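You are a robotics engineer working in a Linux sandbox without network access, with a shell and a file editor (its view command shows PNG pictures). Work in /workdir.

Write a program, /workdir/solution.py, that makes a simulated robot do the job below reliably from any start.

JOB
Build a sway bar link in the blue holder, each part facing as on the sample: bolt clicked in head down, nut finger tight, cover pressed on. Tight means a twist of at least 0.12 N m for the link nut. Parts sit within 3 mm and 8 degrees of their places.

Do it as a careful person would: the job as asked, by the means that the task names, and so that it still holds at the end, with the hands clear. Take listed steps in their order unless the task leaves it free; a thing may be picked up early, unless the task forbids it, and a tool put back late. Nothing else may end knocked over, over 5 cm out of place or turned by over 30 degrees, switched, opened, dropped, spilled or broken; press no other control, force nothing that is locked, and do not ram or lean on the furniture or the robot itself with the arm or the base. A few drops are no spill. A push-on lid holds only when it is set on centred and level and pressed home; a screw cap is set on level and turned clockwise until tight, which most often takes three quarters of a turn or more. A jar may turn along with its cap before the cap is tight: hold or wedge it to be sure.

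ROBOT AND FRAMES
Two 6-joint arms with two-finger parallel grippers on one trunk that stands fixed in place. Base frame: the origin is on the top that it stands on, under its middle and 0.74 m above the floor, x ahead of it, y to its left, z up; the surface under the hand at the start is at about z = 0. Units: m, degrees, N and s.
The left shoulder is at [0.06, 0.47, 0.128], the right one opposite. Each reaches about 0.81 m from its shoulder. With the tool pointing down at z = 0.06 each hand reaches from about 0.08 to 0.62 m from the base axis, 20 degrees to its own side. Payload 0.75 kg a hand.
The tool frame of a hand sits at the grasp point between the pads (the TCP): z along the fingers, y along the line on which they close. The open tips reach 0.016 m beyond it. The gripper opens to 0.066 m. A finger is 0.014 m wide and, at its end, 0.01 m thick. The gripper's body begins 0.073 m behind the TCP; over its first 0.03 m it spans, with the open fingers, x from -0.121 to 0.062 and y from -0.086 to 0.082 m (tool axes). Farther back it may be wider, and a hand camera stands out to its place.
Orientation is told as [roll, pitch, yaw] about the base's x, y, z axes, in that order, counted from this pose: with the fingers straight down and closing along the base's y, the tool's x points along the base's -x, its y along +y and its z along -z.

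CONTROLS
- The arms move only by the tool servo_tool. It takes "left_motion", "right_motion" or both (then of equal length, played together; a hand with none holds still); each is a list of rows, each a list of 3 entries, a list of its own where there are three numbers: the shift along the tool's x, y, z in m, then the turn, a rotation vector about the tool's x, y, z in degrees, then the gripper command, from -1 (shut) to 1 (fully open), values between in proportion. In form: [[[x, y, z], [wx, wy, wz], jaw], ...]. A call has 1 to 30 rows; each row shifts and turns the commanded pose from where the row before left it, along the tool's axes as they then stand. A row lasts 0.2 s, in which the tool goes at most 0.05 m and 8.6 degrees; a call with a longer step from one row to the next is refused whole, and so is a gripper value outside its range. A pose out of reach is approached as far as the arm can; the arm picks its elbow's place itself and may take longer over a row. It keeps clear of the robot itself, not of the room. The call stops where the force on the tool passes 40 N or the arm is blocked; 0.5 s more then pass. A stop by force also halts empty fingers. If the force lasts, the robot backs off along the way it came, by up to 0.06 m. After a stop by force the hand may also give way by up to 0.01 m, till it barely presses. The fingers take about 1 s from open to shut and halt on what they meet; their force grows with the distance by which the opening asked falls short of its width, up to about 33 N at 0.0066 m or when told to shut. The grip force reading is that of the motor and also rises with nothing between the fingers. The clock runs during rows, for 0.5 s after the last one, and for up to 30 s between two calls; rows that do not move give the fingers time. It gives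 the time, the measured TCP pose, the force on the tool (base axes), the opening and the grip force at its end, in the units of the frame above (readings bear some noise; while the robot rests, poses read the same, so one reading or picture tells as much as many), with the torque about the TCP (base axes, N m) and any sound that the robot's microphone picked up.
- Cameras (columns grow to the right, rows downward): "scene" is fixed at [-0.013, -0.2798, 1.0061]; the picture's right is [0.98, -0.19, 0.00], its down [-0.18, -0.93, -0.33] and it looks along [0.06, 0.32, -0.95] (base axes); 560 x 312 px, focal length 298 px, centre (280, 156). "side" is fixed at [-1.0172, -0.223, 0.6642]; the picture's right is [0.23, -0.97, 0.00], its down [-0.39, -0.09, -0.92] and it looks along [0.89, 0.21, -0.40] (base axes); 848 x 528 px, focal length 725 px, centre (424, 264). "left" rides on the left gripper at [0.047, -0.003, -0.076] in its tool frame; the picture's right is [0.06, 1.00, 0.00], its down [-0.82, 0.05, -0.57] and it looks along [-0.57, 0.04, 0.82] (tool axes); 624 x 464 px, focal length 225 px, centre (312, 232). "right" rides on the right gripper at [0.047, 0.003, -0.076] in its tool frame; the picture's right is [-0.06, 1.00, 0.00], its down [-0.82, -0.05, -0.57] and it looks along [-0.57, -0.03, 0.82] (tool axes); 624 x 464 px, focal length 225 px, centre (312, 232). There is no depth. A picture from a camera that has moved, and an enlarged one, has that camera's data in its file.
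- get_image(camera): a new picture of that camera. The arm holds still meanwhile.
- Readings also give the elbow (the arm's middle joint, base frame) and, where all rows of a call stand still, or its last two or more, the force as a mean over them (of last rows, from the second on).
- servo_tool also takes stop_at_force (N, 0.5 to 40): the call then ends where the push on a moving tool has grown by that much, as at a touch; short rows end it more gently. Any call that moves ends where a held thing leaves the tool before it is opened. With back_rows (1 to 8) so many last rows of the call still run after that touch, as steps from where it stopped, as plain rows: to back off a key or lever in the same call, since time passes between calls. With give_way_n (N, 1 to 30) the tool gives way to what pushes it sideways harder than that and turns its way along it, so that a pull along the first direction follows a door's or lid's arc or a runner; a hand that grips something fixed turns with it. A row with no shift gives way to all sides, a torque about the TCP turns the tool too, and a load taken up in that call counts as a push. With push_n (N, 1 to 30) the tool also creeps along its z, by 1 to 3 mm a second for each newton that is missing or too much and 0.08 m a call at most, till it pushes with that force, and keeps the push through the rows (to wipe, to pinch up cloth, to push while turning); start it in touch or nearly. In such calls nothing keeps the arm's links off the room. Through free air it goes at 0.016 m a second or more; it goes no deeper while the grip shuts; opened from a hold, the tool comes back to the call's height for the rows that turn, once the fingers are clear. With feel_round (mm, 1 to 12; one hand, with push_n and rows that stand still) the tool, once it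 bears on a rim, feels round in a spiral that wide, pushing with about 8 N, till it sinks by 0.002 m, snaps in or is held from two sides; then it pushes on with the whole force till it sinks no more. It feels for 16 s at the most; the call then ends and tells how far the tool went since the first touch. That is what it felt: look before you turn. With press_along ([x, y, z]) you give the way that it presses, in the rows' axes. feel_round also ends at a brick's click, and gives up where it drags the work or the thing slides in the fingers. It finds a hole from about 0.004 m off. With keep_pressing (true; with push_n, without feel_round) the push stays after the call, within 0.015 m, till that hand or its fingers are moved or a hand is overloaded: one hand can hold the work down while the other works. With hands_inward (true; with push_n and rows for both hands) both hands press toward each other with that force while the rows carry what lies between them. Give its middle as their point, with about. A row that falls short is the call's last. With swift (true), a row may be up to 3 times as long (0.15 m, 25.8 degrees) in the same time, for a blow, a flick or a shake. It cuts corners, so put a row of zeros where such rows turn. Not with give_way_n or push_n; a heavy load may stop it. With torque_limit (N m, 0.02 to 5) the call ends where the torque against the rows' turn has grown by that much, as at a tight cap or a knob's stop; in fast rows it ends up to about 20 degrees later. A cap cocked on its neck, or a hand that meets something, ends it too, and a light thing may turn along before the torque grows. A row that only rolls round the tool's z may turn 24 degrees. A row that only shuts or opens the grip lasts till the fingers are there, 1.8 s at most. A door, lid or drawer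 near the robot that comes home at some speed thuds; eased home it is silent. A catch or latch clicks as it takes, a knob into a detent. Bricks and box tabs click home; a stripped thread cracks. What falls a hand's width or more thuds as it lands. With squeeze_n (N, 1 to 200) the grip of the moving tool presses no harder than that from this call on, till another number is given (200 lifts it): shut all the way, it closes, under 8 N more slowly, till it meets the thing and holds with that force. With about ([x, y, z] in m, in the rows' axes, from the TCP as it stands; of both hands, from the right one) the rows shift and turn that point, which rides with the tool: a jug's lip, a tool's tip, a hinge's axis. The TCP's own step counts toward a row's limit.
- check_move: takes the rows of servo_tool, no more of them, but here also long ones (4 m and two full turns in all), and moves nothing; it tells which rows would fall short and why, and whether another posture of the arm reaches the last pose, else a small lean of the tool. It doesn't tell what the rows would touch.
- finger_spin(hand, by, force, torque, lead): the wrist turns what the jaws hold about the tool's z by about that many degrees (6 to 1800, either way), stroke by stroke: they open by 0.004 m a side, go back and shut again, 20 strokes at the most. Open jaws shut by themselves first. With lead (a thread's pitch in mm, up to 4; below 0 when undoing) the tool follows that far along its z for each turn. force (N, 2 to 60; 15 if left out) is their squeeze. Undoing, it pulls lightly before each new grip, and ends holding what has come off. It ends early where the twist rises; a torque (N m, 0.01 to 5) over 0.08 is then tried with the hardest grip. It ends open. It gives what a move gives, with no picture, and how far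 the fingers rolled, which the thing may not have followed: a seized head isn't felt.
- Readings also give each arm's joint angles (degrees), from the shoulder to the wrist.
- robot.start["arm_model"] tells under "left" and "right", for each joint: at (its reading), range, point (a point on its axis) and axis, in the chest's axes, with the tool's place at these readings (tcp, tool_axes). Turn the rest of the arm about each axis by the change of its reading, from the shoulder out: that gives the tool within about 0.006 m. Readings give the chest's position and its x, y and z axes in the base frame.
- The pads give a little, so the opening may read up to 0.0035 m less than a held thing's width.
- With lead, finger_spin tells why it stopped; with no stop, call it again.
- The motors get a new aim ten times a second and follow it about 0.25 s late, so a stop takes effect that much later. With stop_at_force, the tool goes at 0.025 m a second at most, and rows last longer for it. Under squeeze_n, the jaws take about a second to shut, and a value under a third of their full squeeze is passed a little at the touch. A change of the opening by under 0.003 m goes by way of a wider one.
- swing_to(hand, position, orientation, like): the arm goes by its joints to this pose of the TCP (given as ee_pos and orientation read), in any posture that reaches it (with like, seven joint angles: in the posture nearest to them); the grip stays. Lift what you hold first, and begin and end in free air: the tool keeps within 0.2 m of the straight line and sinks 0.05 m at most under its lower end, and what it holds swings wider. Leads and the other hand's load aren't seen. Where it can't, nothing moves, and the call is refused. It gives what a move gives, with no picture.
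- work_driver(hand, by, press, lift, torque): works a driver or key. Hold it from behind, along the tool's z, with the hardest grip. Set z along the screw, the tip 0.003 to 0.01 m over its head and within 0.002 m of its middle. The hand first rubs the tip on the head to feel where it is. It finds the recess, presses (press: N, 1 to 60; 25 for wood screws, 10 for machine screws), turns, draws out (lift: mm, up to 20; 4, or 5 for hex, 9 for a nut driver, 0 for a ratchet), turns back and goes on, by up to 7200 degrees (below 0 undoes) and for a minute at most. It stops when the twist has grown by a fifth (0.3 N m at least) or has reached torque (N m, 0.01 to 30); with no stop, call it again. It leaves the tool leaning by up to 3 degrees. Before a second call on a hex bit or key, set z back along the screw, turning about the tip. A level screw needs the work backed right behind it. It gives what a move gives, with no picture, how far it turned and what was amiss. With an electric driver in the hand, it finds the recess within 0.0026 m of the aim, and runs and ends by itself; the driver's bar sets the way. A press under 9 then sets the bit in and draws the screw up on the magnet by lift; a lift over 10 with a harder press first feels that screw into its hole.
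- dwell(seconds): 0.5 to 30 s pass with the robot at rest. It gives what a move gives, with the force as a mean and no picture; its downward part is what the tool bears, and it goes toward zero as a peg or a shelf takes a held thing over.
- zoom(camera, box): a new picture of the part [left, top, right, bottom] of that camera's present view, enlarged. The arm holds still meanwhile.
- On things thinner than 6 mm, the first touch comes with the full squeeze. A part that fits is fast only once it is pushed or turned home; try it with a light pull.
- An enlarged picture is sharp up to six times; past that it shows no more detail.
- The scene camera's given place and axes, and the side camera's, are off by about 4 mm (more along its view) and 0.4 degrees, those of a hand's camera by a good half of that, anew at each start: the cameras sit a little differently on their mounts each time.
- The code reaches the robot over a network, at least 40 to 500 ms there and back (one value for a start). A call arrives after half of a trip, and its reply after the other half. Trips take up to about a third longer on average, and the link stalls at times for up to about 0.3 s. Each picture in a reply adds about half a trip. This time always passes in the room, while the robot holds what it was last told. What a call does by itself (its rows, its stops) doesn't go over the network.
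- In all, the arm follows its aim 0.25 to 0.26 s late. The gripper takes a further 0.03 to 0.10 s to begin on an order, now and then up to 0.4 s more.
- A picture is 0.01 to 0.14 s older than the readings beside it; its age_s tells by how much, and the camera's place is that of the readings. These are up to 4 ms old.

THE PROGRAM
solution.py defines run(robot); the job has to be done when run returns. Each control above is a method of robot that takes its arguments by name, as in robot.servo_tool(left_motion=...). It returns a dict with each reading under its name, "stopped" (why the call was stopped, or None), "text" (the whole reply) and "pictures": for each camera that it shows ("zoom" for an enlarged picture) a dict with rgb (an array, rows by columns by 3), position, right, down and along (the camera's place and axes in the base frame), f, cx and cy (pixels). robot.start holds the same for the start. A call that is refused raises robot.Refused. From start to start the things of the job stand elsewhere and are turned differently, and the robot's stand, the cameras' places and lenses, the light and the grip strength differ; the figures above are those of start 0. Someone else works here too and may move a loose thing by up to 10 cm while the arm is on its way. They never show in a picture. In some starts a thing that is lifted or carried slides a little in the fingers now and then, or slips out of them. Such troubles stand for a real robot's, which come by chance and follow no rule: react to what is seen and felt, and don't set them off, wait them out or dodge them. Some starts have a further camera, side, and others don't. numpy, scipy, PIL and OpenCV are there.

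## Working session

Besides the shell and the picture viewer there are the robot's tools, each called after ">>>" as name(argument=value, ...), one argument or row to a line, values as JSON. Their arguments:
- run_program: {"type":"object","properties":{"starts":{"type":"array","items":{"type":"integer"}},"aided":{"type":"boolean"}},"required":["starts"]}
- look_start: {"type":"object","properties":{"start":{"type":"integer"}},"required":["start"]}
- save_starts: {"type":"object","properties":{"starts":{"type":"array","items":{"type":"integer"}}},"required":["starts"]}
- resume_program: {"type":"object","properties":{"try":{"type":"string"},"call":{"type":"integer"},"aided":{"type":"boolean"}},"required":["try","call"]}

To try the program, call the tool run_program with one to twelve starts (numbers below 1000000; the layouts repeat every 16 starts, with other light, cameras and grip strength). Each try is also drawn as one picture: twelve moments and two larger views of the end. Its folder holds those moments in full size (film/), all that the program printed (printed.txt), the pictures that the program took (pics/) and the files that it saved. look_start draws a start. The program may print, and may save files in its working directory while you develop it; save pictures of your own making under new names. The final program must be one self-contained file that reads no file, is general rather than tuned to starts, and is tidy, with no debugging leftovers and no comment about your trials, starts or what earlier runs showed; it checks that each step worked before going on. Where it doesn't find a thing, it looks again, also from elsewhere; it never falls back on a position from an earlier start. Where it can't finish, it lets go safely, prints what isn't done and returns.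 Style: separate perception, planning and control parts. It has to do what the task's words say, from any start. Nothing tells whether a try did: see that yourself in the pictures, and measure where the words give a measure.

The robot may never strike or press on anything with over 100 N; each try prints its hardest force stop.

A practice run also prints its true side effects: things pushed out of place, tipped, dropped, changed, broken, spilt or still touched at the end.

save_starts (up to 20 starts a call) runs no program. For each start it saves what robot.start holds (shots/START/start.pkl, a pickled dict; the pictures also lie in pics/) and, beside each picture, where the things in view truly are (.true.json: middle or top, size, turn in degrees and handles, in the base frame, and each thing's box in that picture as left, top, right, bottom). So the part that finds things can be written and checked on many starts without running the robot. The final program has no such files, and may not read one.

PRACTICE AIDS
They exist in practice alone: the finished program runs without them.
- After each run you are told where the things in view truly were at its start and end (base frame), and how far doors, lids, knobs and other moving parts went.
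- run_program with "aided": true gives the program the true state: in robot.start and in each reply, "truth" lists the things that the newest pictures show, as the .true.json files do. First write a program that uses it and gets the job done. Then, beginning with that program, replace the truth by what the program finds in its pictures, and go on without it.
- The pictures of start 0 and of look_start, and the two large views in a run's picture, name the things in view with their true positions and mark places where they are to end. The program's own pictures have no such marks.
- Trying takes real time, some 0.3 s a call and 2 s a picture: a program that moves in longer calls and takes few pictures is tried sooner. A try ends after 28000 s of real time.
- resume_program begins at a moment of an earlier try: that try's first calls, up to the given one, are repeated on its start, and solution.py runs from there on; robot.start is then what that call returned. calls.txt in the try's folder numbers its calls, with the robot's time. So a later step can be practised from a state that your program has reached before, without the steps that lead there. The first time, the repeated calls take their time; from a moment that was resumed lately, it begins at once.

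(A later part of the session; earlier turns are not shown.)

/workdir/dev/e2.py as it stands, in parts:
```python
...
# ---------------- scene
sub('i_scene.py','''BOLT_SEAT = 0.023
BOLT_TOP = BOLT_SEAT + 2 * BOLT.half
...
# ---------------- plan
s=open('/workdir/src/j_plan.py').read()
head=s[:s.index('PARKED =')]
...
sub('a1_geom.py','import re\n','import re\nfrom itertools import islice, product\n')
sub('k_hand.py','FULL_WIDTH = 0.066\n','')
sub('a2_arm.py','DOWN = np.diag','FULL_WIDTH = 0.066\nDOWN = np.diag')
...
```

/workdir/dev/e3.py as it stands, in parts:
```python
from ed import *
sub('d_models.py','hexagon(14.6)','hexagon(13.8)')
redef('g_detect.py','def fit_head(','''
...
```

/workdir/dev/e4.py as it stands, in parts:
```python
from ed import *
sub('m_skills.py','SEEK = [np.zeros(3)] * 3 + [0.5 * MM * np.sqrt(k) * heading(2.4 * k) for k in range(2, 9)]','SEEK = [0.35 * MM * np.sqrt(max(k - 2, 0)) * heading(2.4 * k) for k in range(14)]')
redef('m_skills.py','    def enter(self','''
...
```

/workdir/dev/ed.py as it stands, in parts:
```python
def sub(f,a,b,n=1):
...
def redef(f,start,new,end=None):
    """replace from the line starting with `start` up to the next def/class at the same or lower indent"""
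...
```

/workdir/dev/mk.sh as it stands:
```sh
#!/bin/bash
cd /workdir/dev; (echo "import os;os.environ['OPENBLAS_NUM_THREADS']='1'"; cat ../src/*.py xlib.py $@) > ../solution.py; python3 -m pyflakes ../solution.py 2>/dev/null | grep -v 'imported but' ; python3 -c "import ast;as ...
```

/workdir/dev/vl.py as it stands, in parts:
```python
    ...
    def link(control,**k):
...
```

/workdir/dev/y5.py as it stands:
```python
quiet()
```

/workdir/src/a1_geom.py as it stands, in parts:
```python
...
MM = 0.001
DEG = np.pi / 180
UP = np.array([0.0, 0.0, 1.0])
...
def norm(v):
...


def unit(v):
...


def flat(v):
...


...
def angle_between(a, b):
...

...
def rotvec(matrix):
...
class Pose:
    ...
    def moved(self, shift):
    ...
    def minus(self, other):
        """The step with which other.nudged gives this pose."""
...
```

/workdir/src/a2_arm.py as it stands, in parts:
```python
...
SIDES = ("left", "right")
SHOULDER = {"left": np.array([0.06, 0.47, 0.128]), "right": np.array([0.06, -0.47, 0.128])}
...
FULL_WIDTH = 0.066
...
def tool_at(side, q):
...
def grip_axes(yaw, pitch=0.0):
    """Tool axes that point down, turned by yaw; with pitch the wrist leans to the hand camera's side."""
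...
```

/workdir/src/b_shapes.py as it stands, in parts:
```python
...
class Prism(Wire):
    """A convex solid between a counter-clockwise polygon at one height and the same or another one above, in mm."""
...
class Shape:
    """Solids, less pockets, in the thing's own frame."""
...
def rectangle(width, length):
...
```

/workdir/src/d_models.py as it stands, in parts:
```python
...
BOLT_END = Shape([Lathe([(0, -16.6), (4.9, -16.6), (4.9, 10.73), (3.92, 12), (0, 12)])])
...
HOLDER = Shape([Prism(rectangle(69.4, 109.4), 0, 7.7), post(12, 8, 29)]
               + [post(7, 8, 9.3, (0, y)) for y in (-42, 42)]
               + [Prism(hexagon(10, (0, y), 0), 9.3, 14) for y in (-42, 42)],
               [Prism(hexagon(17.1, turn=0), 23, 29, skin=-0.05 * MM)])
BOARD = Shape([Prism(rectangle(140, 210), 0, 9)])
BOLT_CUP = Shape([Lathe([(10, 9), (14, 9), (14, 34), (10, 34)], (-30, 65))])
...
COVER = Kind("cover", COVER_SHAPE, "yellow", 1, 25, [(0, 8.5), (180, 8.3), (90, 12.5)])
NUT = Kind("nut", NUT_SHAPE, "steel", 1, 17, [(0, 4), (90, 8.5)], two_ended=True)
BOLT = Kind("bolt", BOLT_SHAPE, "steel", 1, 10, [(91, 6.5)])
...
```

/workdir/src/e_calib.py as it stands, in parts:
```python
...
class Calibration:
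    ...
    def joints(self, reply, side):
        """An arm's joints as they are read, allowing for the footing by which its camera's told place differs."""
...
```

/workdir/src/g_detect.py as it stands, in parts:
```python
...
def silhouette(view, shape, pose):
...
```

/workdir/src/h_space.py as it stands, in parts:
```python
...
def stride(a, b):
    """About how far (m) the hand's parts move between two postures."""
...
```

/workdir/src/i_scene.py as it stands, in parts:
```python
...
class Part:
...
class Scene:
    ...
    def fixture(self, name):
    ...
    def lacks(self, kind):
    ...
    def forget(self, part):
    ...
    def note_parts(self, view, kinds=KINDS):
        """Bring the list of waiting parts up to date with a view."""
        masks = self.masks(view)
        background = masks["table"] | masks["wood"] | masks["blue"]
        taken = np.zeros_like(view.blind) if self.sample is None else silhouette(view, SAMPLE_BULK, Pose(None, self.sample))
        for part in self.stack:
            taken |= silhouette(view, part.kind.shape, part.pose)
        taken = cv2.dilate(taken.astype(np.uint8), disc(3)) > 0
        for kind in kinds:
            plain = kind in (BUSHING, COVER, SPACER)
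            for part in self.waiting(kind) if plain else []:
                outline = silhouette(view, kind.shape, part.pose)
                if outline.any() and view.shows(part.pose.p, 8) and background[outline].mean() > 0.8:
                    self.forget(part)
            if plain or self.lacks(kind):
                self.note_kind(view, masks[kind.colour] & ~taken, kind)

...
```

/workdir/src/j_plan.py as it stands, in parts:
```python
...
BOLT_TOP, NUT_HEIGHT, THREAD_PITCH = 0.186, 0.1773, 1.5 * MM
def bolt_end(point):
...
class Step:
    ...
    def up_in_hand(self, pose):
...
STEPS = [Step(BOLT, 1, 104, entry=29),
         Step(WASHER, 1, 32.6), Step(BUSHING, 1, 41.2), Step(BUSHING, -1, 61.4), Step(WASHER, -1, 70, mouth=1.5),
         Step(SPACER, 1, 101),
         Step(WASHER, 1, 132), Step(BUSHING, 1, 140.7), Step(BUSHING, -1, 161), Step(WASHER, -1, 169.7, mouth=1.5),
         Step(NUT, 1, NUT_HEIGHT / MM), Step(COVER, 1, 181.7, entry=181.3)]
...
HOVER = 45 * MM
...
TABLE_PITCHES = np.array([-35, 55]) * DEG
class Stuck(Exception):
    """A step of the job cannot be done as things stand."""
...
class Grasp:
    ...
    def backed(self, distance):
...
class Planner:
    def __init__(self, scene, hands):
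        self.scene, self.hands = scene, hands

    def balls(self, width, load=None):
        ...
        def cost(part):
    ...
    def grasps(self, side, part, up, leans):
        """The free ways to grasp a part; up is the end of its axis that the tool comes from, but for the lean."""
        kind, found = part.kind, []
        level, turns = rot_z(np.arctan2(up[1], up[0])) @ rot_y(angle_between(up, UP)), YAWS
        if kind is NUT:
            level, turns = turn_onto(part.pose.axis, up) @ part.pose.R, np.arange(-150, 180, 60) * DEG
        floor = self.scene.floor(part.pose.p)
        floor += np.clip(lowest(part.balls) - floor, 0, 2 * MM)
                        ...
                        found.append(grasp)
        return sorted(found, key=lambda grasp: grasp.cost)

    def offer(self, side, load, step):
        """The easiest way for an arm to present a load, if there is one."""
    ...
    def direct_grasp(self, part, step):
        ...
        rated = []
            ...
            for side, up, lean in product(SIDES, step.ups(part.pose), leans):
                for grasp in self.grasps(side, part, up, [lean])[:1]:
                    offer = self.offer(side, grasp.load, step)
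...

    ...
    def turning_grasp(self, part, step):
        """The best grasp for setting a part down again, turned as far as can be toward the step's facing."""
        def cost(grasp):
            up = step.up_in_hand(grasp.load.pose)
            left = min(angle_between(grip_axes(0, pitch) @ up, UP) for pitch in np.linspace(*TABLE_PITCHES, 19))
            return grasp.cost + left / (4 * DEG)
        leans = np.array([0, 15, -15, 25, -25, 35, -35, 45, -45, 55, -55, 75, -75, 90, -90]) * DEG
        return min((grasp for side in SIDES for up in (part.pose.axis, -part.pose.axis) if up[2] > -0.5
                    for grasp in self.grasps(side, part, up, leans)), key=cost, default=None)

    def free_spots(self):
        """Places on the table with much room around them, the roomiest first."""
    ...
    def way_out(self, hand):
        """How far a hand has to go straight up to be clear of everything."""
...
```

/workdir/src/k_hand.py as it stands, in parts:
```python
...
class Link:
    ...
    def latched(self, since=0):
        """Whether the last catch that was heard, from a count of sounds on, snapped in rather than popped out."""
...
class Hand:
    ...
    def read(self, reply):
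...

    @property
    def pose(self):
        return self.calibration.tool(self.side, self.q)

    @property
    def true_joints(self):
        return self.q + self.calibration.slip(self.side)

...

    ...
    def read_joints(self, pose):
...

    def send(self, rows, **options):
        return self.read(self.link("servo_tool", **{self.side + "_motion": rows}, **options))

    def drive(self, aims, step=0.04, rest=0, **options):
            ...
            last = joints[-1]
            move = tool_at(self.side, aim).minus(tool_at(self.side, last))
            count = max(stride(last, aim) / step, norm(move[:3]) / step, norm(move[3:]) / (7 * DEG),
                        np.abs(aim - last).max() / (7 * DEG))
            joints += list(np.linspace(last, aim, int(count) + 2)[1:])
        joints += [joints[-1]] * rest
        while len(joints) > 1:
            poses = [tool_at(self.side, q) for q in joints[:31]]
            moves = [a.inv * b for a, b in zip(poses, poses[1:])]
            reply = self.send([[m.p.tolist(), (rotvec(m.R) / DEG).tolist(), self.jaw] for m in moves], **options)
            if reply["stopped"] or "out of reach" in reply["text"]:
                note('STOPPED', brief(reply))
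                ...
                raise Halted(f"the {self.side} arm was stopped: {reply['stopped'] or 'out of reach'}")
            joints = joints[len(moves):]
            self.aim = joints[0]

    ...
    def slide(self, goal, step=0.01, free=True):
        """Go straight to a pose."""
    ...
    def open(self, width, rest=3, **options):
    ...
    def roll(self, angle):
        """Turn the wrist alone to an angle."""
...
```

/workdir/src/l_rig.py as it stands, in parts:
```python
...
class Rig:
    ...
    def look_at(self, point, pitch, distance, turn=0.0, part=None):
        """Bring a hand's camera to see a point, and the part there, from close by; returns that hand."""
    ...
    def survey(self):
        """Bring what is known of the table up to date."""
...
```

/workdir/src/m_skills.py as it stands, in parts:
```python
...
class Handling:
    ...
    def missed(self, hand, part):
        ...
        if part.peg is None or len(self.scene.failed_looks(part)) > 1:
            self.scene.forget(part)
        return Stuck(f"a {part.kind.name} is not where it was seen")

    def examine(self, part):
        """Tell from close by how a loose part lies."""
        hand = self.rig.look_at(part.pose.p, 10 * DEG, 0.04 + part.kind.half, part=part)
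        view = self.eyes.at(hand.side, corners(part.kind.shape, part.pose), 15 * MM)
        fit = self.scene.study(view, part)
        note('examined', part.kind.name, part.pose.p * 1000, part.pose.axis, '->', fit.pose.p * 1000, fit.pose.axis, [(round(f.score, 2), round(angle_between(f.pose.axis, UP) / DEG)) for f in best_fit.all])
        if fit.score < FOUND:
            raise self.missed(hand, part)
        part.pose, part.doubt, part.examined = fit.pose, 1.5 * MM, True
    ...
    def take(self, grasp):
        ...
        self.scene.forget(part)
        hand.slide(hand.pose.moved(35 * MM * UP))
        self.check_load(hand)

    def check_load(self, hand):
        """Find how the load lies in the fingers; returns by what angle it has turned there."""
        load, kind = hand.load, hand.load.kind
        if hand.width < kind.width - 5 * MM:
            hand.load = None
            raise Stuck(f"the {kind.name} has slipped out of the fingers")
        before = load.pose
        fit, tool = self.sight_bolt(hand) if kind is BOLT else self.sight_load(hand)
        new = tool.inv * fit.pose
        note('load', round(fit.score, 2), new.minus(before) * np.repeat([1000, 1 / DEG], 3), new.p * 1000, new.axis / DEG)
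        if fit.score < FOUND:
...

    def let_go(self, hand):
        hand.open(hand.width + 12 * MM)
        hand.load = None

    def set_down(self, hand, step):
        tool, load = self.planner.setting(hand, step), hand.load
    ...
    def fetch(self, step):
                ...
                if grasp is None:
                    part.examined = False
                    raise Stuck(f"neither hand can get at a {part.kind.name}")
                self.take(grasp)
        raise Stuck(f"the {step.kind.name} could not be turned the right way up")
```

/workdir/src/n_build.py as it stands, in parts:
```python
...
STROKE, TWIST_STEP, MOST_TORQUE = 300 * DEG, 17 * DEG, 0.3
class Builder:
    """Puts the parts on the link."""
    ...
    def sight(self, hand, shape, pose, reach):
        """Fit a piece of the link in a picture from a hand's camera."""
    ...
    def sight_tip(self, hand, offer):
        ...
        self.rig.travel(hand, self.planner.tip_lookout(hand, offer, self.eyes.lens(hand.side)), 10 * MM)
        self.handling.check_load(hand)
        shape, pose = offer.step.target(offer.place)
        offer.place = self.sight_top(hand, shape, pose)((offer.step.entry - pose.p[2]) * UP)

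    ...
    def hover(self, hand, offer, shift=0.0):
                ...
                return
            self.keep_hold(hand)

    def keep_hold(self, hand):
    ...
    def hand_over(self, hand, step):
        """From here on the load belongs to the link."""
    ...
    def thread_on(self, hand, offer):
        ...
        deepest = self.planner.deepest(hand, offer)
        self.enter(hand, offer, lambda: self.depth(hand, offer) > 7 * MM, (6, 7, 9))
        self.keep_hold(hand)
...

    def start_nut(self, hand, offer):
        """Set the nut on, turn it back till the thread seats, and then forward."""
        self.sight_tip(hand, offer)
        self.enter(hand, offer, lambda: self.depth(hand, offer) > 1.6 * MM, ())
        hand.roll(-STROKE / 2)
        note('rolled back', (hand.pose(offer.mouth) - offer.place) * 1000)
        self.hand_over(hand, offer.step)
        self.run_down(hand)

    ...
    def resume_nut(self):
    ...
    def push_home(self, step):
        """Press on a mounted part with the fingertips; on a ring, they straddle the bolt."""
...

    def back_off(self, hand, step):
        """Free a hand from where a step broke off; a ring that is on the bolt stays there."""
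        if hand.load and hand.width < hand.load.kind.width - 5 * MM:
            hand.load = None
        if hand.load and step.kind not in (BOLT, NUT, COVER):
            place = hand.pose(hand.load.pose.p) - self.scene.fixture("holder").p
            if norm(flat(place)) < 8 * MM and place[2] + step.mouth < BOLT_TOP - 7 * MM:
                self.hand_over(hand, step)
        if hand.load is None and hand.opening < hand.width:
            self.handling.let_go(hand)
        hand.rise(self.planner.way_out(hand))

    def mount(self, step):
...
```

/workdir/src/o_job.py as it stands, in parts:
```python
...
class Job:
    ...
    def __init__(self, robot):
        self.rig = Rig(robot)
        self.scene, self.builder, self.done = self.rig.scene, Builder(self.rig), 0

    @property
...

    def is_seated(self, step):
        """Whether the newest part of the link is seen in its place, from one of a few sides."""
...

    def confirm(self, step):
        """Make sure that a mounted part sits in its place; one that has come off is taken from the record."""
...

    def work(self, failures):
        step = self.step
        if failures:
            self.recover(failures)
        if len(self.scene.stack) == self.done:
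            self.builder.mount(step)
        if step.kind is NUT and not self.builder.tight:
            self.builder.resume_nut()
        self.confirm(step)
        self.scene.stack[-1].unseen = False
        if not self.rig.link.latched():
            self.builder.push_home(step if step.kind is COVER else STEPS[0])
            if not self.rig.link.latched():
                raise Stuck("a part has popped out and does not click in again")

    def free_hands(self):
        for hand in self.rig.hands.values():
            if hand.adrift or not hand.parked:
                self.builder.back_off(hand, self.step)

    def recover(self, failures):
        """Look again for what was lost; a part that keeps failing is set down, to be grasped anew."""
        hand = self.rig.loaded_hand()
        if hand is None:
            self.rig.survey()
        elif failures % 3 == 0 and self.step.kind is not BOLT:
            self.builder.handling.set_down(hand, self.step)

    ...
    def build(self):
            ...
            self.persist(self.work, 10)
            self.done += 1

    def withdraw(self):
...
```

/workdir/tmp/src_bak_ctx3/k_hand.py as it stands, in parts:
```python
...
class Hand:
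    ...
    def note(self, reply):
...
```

```bash
cd /workdir; cp -r src tmp/src_bak_ctx7; cd dev; cat ed.py; cat > e1.py <<'E'
from ed import *
sub('k_hand.py','''            move = tool_at(self.side, aim).minus(tool_at(self.side, last))
            count = max(stride(last, aim) / step, norm(move[:3]) / step, norm(move[3:]) / (7 * DEG),
                        np.abs(aim - last).max() / (7 * DEG))
            joints += list(np.linspace(last, aim, int(count) + 2)[1:])
        joints += [joints[-1]] * rest
        while len(joints) > 1:
            poses = [tool_at(self.side, q) for q in joints[:31]]
            moves = [a.inv * b for a, b in zip(poses, poses[1:])]
            reply = self.send([[m.p.tolist(), (rotvec(m.R) / DEG).tolist(), self.jaw] for m in moves], **options)
''','''            shift, turn = 5 * np.linalg.norm([row[:2] for row in self.rows(np.linspace(last, aim, 6))], axis=2).max(0)
            count = max(stride(last, aim) / step, shift / step, turn / 7, np.abs(aim - last).max() / (7 * DEG))
            joints += list(np.linspace(last, aim, int(count) + 2)[1:])
        joints += [joints[-1]] * rest
        while len(joints) > 1:
            rows = self.rows(joints[:31])
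            reply = self.read(self.link("servo_tool", **{self.side + "_motion": rows}, **options))
''')
sub('k_hand.py','''            joints = joints[len(moves):]
''','''            joints = joints[len(rows):]
''')
sub('k_hand.py','''    def send(self, rows, **options):
        return self.read(self.link("servo_tool", **{self.side + "_motion": rows}, **options))
''','''    def rows(self, joints):
        """The servo's rows that lead from each posture to the next."""
        poses = [tool_at(self.side, q) for q in joints]
        moves = [a.inv * b for a, b in zip(poses, poses[1:])]
        return [[move.p.tolist(), (rotvec(move.R) / DEG).tolist(), self.jaw] for move in moves]

    def may_reach(self, poses):
        """Whether the robot lets the tool go through some poses, which it does not close to its own body."""
        goals = [self.read_joints(pose) for pose in poses]
        for goal in goals:
            rows = self.rows([*np.linspace(self.aim, goals[0], 8), goal])
            if f"row {len(rows)}:" in self.link("check_move", **{self.side + "_motion": rows})["text"]:
                note('barred', tool_at(self.side, goal).p * 1000, goal / DEG)
                return False
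        return True
''')
sub('j_plan.py','''        return sorted(found, key=lambda grasp: grasp.cost)

    def offer(''','''        return filter(self.is_allowed, sorted(found, key=lambda grasp: grasp.cost))

    def is_allowed(self, grasp):
        """Whether a grasp has not failed before and, with some room to spare, keeps clear of the arm's own foot."""
        tool, inward = grasp.tool, flat(SHOULDER[grasp.side] - grasp.tool.p)
        if any(norm(tool.p - bad.p) < 10 * MM and norm(tool.minus(bad)[3:]) < 15 * DEG for bad in self.failed_grasps):
            return False
        return norm(inward) > 0.27 or self.hands[grasp.side].may_reach(
            [grasp.backed(distance).moved(5 * MM * unit(inward)) for distance in (HOVER, HOVER / 2, -2 * MM)])

    def offer(''')
sub('j_plan.py','''        self.scene, self.hands = scene, hands
''','''        self.scene, self.hands, self.failed_grasps = scene, hands, []
''')
sub('j_plan.py','''                for grasp in self.grasps(side, part, up, [lean])[:1]:''','''                for grasp in islice(self.grasps(side, part, up, [lean]), 1):''')
sub('j_plan.py','''        def cost(grasp):
            up = step.up_in_hand(grasp.load.pose)
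            left = min(angle_between(grip_axes(0, pitch) @ up, UP) for pitch in np.linspace(*TABLE_PITCHES, 19))
            return grasp.cost + left / (4 * DEG)
        leans = np.array([0, 15, -15, 25, -25, 35, -35, 45, -45, 55, -55, 75, -75, 90, -90]) * DEG
        return min((grasp for side in SIDES for up in (part.pose.axis, -part.pose.axis) if up[2] > -0.5
                    for grasp in self.grasps(side, part, up, leans)), key=cost, default=None)
''','''        def cost(grasp):
            up = step.up_in_hand(grasp.load.pose)
            left = min(angle_between(grip_axes(0, pitch) @ up, UP) for pitch in np.linspace(*TABLE_PITCHES, 19))
            return grasp.cost + left / (4 * DEG)
        leans = np.array([0, 15, -15, 25, -25, 35, -35, 45, -45, 55, -55, 75, -75, 90, -90]) * DEG
        grasps = [grasp for side in SIDES for up in (part.pose.axis, -part.pose.axis) if up[2] > -0.5
                  for grasp in self.grasps(side, part, up, leans)]
        return next(filter(self.is_allowed, sorted(grasps, key=cost)), None)
''')
sub('j_plan.py','''        return filter(self.is_allowed, sorted(found, key=lambda grasp: grasp.cost))
''','''        return sorted(found, key=lambda grasp: grasp.cost)
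''')
sub('j_plan.py','''islice(self.grasps(side, part, up, [lean]), 1):''','''islice(filter(self.is_allowed, self.grasps(side, part, up, [lean])), 1):''')
sub('m_skills.py','''        self.scene.forget(part)
        hand.slide(hand.pose.moved(35 * MM * UP))
        self.check_load(hand)

    def check_load(self, hand):
        """Find how the load lies in the fingers; returns by what angle it has turned there."""
        load, kind = hand.load, hand.load.kind
        if hand.width < kind.width - 5 * MM:
            hand.load = None
            raise Stuck(f"the {kind.name} has slipped out of the fingers")
''','''        try:
            hand.slide(hand.pose.moved(35 * MM * UP))
        finally:
            if hand.holds:
                self.scene.forget(part)
        self.check_load(hand)

    def check_load(self, hand):
        """Find how the load lies in the fingers; returns by what angle it has turned there."""
        load, kind = hand.load, hand.load.kind
        if not hand.holds:
            raise Stuck(f"the {kind.name} has slipped out of the fingers")
''')
sub('m_skills.py','''                self.take(grasp)
''','''                try:
                    self.take(grasp)
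                except Stuck:
                    self.planner.failed_grasps.append(grasp.tool)
                    part.examined = part.peg is not None
                    raise
''')
sub('k_hand.py','''    @property
    def opening(self):''','''    @property
    def holds(self):
        return self.load is not None and self.width > self.load.kind.width - 5 * MM

    @property
    def opening(self):''')
sub('n_build.py','''        if hand.load and hand.width < hand.load.kind.width - 5 * MM:
            hand.load = None
''','''        if not hand.holds:
            hand.load = None
''')
sub('n_build.py','''> 7 * MM, (6, 7, 9))''','''> 7 * MM, (6, 7))''')
sub('n_build.py','''        self.handling.check_load(hand)
        shape, pose = offer''','''        self.keep_hold(hand)
        shape, pose = offer''')
sub('n_build.py','''        self.handling.check_load(hand)
        holder = self''','''        self.keep_hold(hand)
        holder = self''')
sub('n_build.py','''        """Set the nut on, turn it back till the thread seats, and then forward."""
''','')
sub('n_build.py','''        hand.roll(-STROKE / 2)
        note('rolled back', (hand.pose(offer.mouth) - offer.place) * 1000)
''','')
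sub('i_scene.py','''        for part in self.stack:
            taken |=''','''        if "holder" in self.fixtures:
            taken |= silhouette(view, HOLDER_STUDS, self.fixture("holder"))
        for part in self.stack:
            taken |=''')
sub('d_models.py','''BOARD = Shape([Prism(rectangle(140, 210), 0, 9)])''','''HOLDER_STUDS = Shape(HOLDER.solids[1:])
BOARD = Shape([Prism(rectangle(140, 210), 0, 9)])''')
redef('o_job.py','    def is_seated(','''    def seen_on_link(self, step):
        """The pose in which a step's part is seen on the link, from one of a few sides, if it is."""
        seat = step.seat(self.scene.fixture("holder"))
        shape, pose = (BOLT_END, bolt_end(seat.p)) if step.kind is BOLT else (step.kind.shape, seat)
        for turn in np.array([0, 60, -60]) * DEG:
            hand = self.rig.look_at(pose.p, 25 * DEG, 0.1, turn)
            for rise in np.array([0, 5, 10] if step.kind in (NUT, COVER) else [0]) * MM:
                fit = self.builder.sight(hand, shape, pose.moved(rise * UP), 6 * MM)
                if fit.score > 0.4:
                    return seat.moved(fit.pose.p - pose.p)
        return None

    def is_seated(self, step):
        pose = self.seen_on_link(step)
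        return pose is not None and abs(pose.p[2] - step.seat(self.scene.fixture("holder")).p[2]) < 4 * MM
''')
redef('o_job.py','    def confirm(','''    def trace(self, step):
        """Find out whether a step's part, which no hand holds, is on the link or on the table."""
        stack = self.scene.stack
        if len(stack) > self.done or self.scene.lacks(step.kind):
            pose = self.seen_on_link(step)
            if pose is not None:
                stack[self.done:] = [Part(step.kind, pose, 0.0)]
                return
        for part in stack[self.done:]:
            part.unseen = True
        self.rig.survey()
        if not self.scene.lacks(step.kind):
            del stack[self.done:]
            self.builder.tight &= step.kind is not NUT
''')
redef('o_job.py','    def work(','''    def work(self, failures):
        """Do the present step, or what is left of it, and check it."""
        step = self.step
        if failures:
            self.recover(failures)
        if len(self.scene.stack) == self.done:
            self.builder.mount(step)
        elif step.kind is NUT and not self.builder.tight:
            self.builder.resume_nut()
        elif step.kind is not NUT and not self.is_seated(step):
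            self.builder.push_home(step)
        if not self.is_seated(step):
            raise Stuck(f"the {step.kind.name} is not seen in its place")
        self.scene.stack[-1].unseen = False
        if not self.rig.link.latched():
            self.builder.push_home(step if step.kind is COVER else STEPS[0])
            if not self.rig.link.latched():
                raise Stuck("a part has popped out and does not click in again")
''')
sub('o_job.py','''        if hand is None:
            self.rig.survey()
''','''        if hand is None:
            self.trace(self.step)
''')
E
python3 e1.py && cat ../src/o_job.py | sed -n '15,90p'
```

```text
def sub(f,a,b,n=1):
    f='/workdir/src/'+f;s=open(f).read();assert a in s,(f,a);assert n==0 or s.count(a)==n,(f,a,s.count(a));open(f,'w').write(s.replace(a,b))
def redef(f,start,new,end=None):
    """replace from the line starting with `start` up to the next def/class at the same or lower indent"""
    import re
    f='/workdir/src/'+f;s=open(f).read();assert s.count(start)==1,(f,start,s.count(start));i=s.index(start);ind=len(start)-len(start.lstrip())
    m=re.search(r'\n\n+(?= {0,%d}\S)'%ind,s[i:]);j=i+m.start()+1 if m else len(s)
    open(f,'w').write(s[:i]+new.lstrip('\n')+s[j:])
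    def step(self):
        return STEPS[min(self.done, len(STEPS) - 1)]

    def seen_on_link(self, step):
        """The pose in which a step's part is seen on the link, from one of a few sides, if it is."""
        seat = step.seat(self.scene.fixture("holder"))
        shape, pose = (BOLT_END, bolt_end(seat.p)) if step.kind is BOLT else (step.kind.shape, seat)
        for turn in np.array([0, 60, -60]) * DEG:
            hand = self.rig.look_at(pose.p, 25 * DEG, 0.1, turn)
            for rise in np.array([0, 5, 10] if step.kind in (NUT, COVER) else [0]) * MM:
                fit = self.builder.sight(hand, shape, pose.moved(rise * UP), 6 * MM)
                if fit.score > 0.4:
                    return seat.moved(fit.pose.p - pose.p)
        return None

    def is_seated(self, step):
        pose = self.seen_on_link(step)
        return pose is not None and abs(pose.p[2] - step.seat(self.scene.fixture("holder")).p[2]) < 4 * MM

    def trace(self, step):
        """Find out whether a step's part, which no hand holds, is on the link or on the table."""
        stack = self.scene.stack
        if len(stack) > self.done or self.scene.lacks(step.kind):
            pose = self.seen_on_link(step)
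            if pose is not None:
                stack[self.done:] = [Part(step.kind, pose, 0.0)]
                return
        for part in stack[self.done:]:
            part.unseen = True
        self.rig.survey()
        if not self.scene.lacks(step.kind):
            del stack[self.done:]
            self.builder.tight &= step.kind is not NUT

    def work(self, failures):
        """Do the present step, or what is left of it, and check it."""
        step = self.step
        if failures:
            self.recover(failures)
        if len(self.scene.stack) == self.done:
            self.builder.mount(step)
        elif step.kind is NUT and not self.builder.tight:
            self.builder.resume_nut()
        elif step.kind is not NUT and not self.is_seated(step):
            self.builder.push_home(step)
        if not self.is_seated(step):
            raise Stuck(f"the {step.kind.name} is not seen in its place")
        self.scene.stack[-1].unseen = False
        if not self.rig.link.latched():
            self.builder.push_home(step if step.kind is COVER else STEPS[0])
            if not self.rig.link.latched():
                raise Stuck("a part has popped out and does not click in again")

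    def free_hands(self):
        for hand in self.rig.hands.values():
            if hand.adrift or not hand.parked:
                self.builder.back_off(hand, self.step)

    def recover(self, failures):
        """Look again for what was lost; a part that keeps failing is set down, to be grasped anew."""
        hand = self.rig.loaded_hand()
        if hand is None:
            self.trace(self.step)
        elif failures % 3 == 0 and self.step.kind is not BOLT:
            self.builder.handling.set_down(hand, self.step)

    def persist(self, action, tries):
        """Try an action, which is told how often it has failed, until it works."""
        for failures in range(tries):
            try:
                if failures:
                    self.free_hands()
                return action(failures)
            except Stuck as trouble:
                note('TROUBLE', trouble)
                if failures == tries - 1:
```

```bash
cd /workdir/dev; cat > e2.py <<'E'
from ed import *
redef('o_job.py','    def trace(','''    def trace(self, step):
        """Find out whether a step's part, which no hand holds, is on the link or on the table."""
        stack = self.scene.stack
        if len(stack) > self.done:
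            pose = self.seen_on_link(step)
            stack[-1].unseen = pose is None
            if pose is not None:
                stack[-1].pose = pose
                return
        self.rig.survey()
        if not self.scene.lacks(step.kind):
            del stack[self.done:]
            self.builder.tight &= step.kind is not NUT
''')
sub('o_job.py','''        if not self.rig.link.latched():
            self.builder.push_home(step if step.kind is COVER else STEPS[0])
            if not self.rig.link.latched():
                raise Stuck("a part has popped out and does not click in again")
''','''        catch, since = (step, self.heard) if step.kind is COVER else (STEPS[0], 0)
        if not self.rig.link.latched(since):
            self.builder.push_home(catch)
            if not self.rig.link.latched(since):
                raise Stuck(f"the {catch.kind.name} does not click in")
''')
sub('o_job.py','''        self.scene, self.builder, self.done = self.rig.scene, Builder(self.rig), 0
''','''        self.scene, self.builder = self.rig.scene, Builder(self.rig)
        self.done, self.heard = 0, 0
''')
sub('o_job.py','''            self.done += 1
''','''            self.done, self.heard = self.done + 1, len(self.rig.link.sounds)
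''')
redef('n_build.py','    def back_off(','''    def back_off(self, hand, step):
        """Free a hand from where a step broke off; a ring that is on the bolt, or a part lost over it, stays there."""
        if hand.load:
            place = hand.pose(hand.load.pose.p) - self.scene.fixture("holder").p
            threaded = step.kind not in (BOLT, NUT, COVER) and place[2] + step.mouth < BOLT_TOP - 7 * MM
            if norm(flat(place)) < 20 * MM and (threaded or not hand.holds):
                self.hand_over(hand, step)
        if not hand.holds:
            self.handling.let_go(hand)
        hand.rise(self.planner.way_out(hand))
''')
redef('m_skills.py','    def let_go(','''    def let_go(self, hand):
        if hand.opening < hand.width + 1 * MM:
            hand.open(min(hand.width + 12 * MM, FULL_WIDTH))
        hand.load = None
''')
sub('m_skills.py','''                    part.examined = False
                    raise Stuck(f"neither''','''                    part.examined, self.planner.failed_grasps = False, []
                    raise Stuck(f"neither''')
E
python3 e2.py; grep -n "def let_go" -A5 ../src/m_skills.py
```

```text
116:    def let_go(self, hand):
117-        if hand.opening < hand.width + 1 * MM:
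118-            hand.open(min(hand.width + 12 * MM, FULL_WIDTH))
119-        hand.load = None
120-
121-    def set_down(self, hand, step):
```

```bash
cd /workdir/dev; python3 - <<'E'
from ed import *
sub('m_skills.py','''        if hand.opening < hand.width + 1 * MM:
            hand.open(min(hand.width + 12 * MM, FULL_WIDTH))
''','''        if hand.opening == 0:
            hand.open(hand.width + 12 * MM)
''')
E
./mk.sh y5.py; nproc
cat > rep.sh <<'E'
#!/bin/bash
for d in /workdir/runs/$1_start*; do echo "== $(basename $d): $(tail -1 $d/printed.txt | cut -c1-150) $(grep CHECKPOINT $d/notes.txt | tail -1 | cut -d' ' -f3-)"; grep 'TROUBLE\|Traceback\|Error' $d/notes.txt | cut -c1-150 | sed 's/TROUBLE //' | head -${2:-6}; done
E
chmod +x rep.sh
```

```text
2
```

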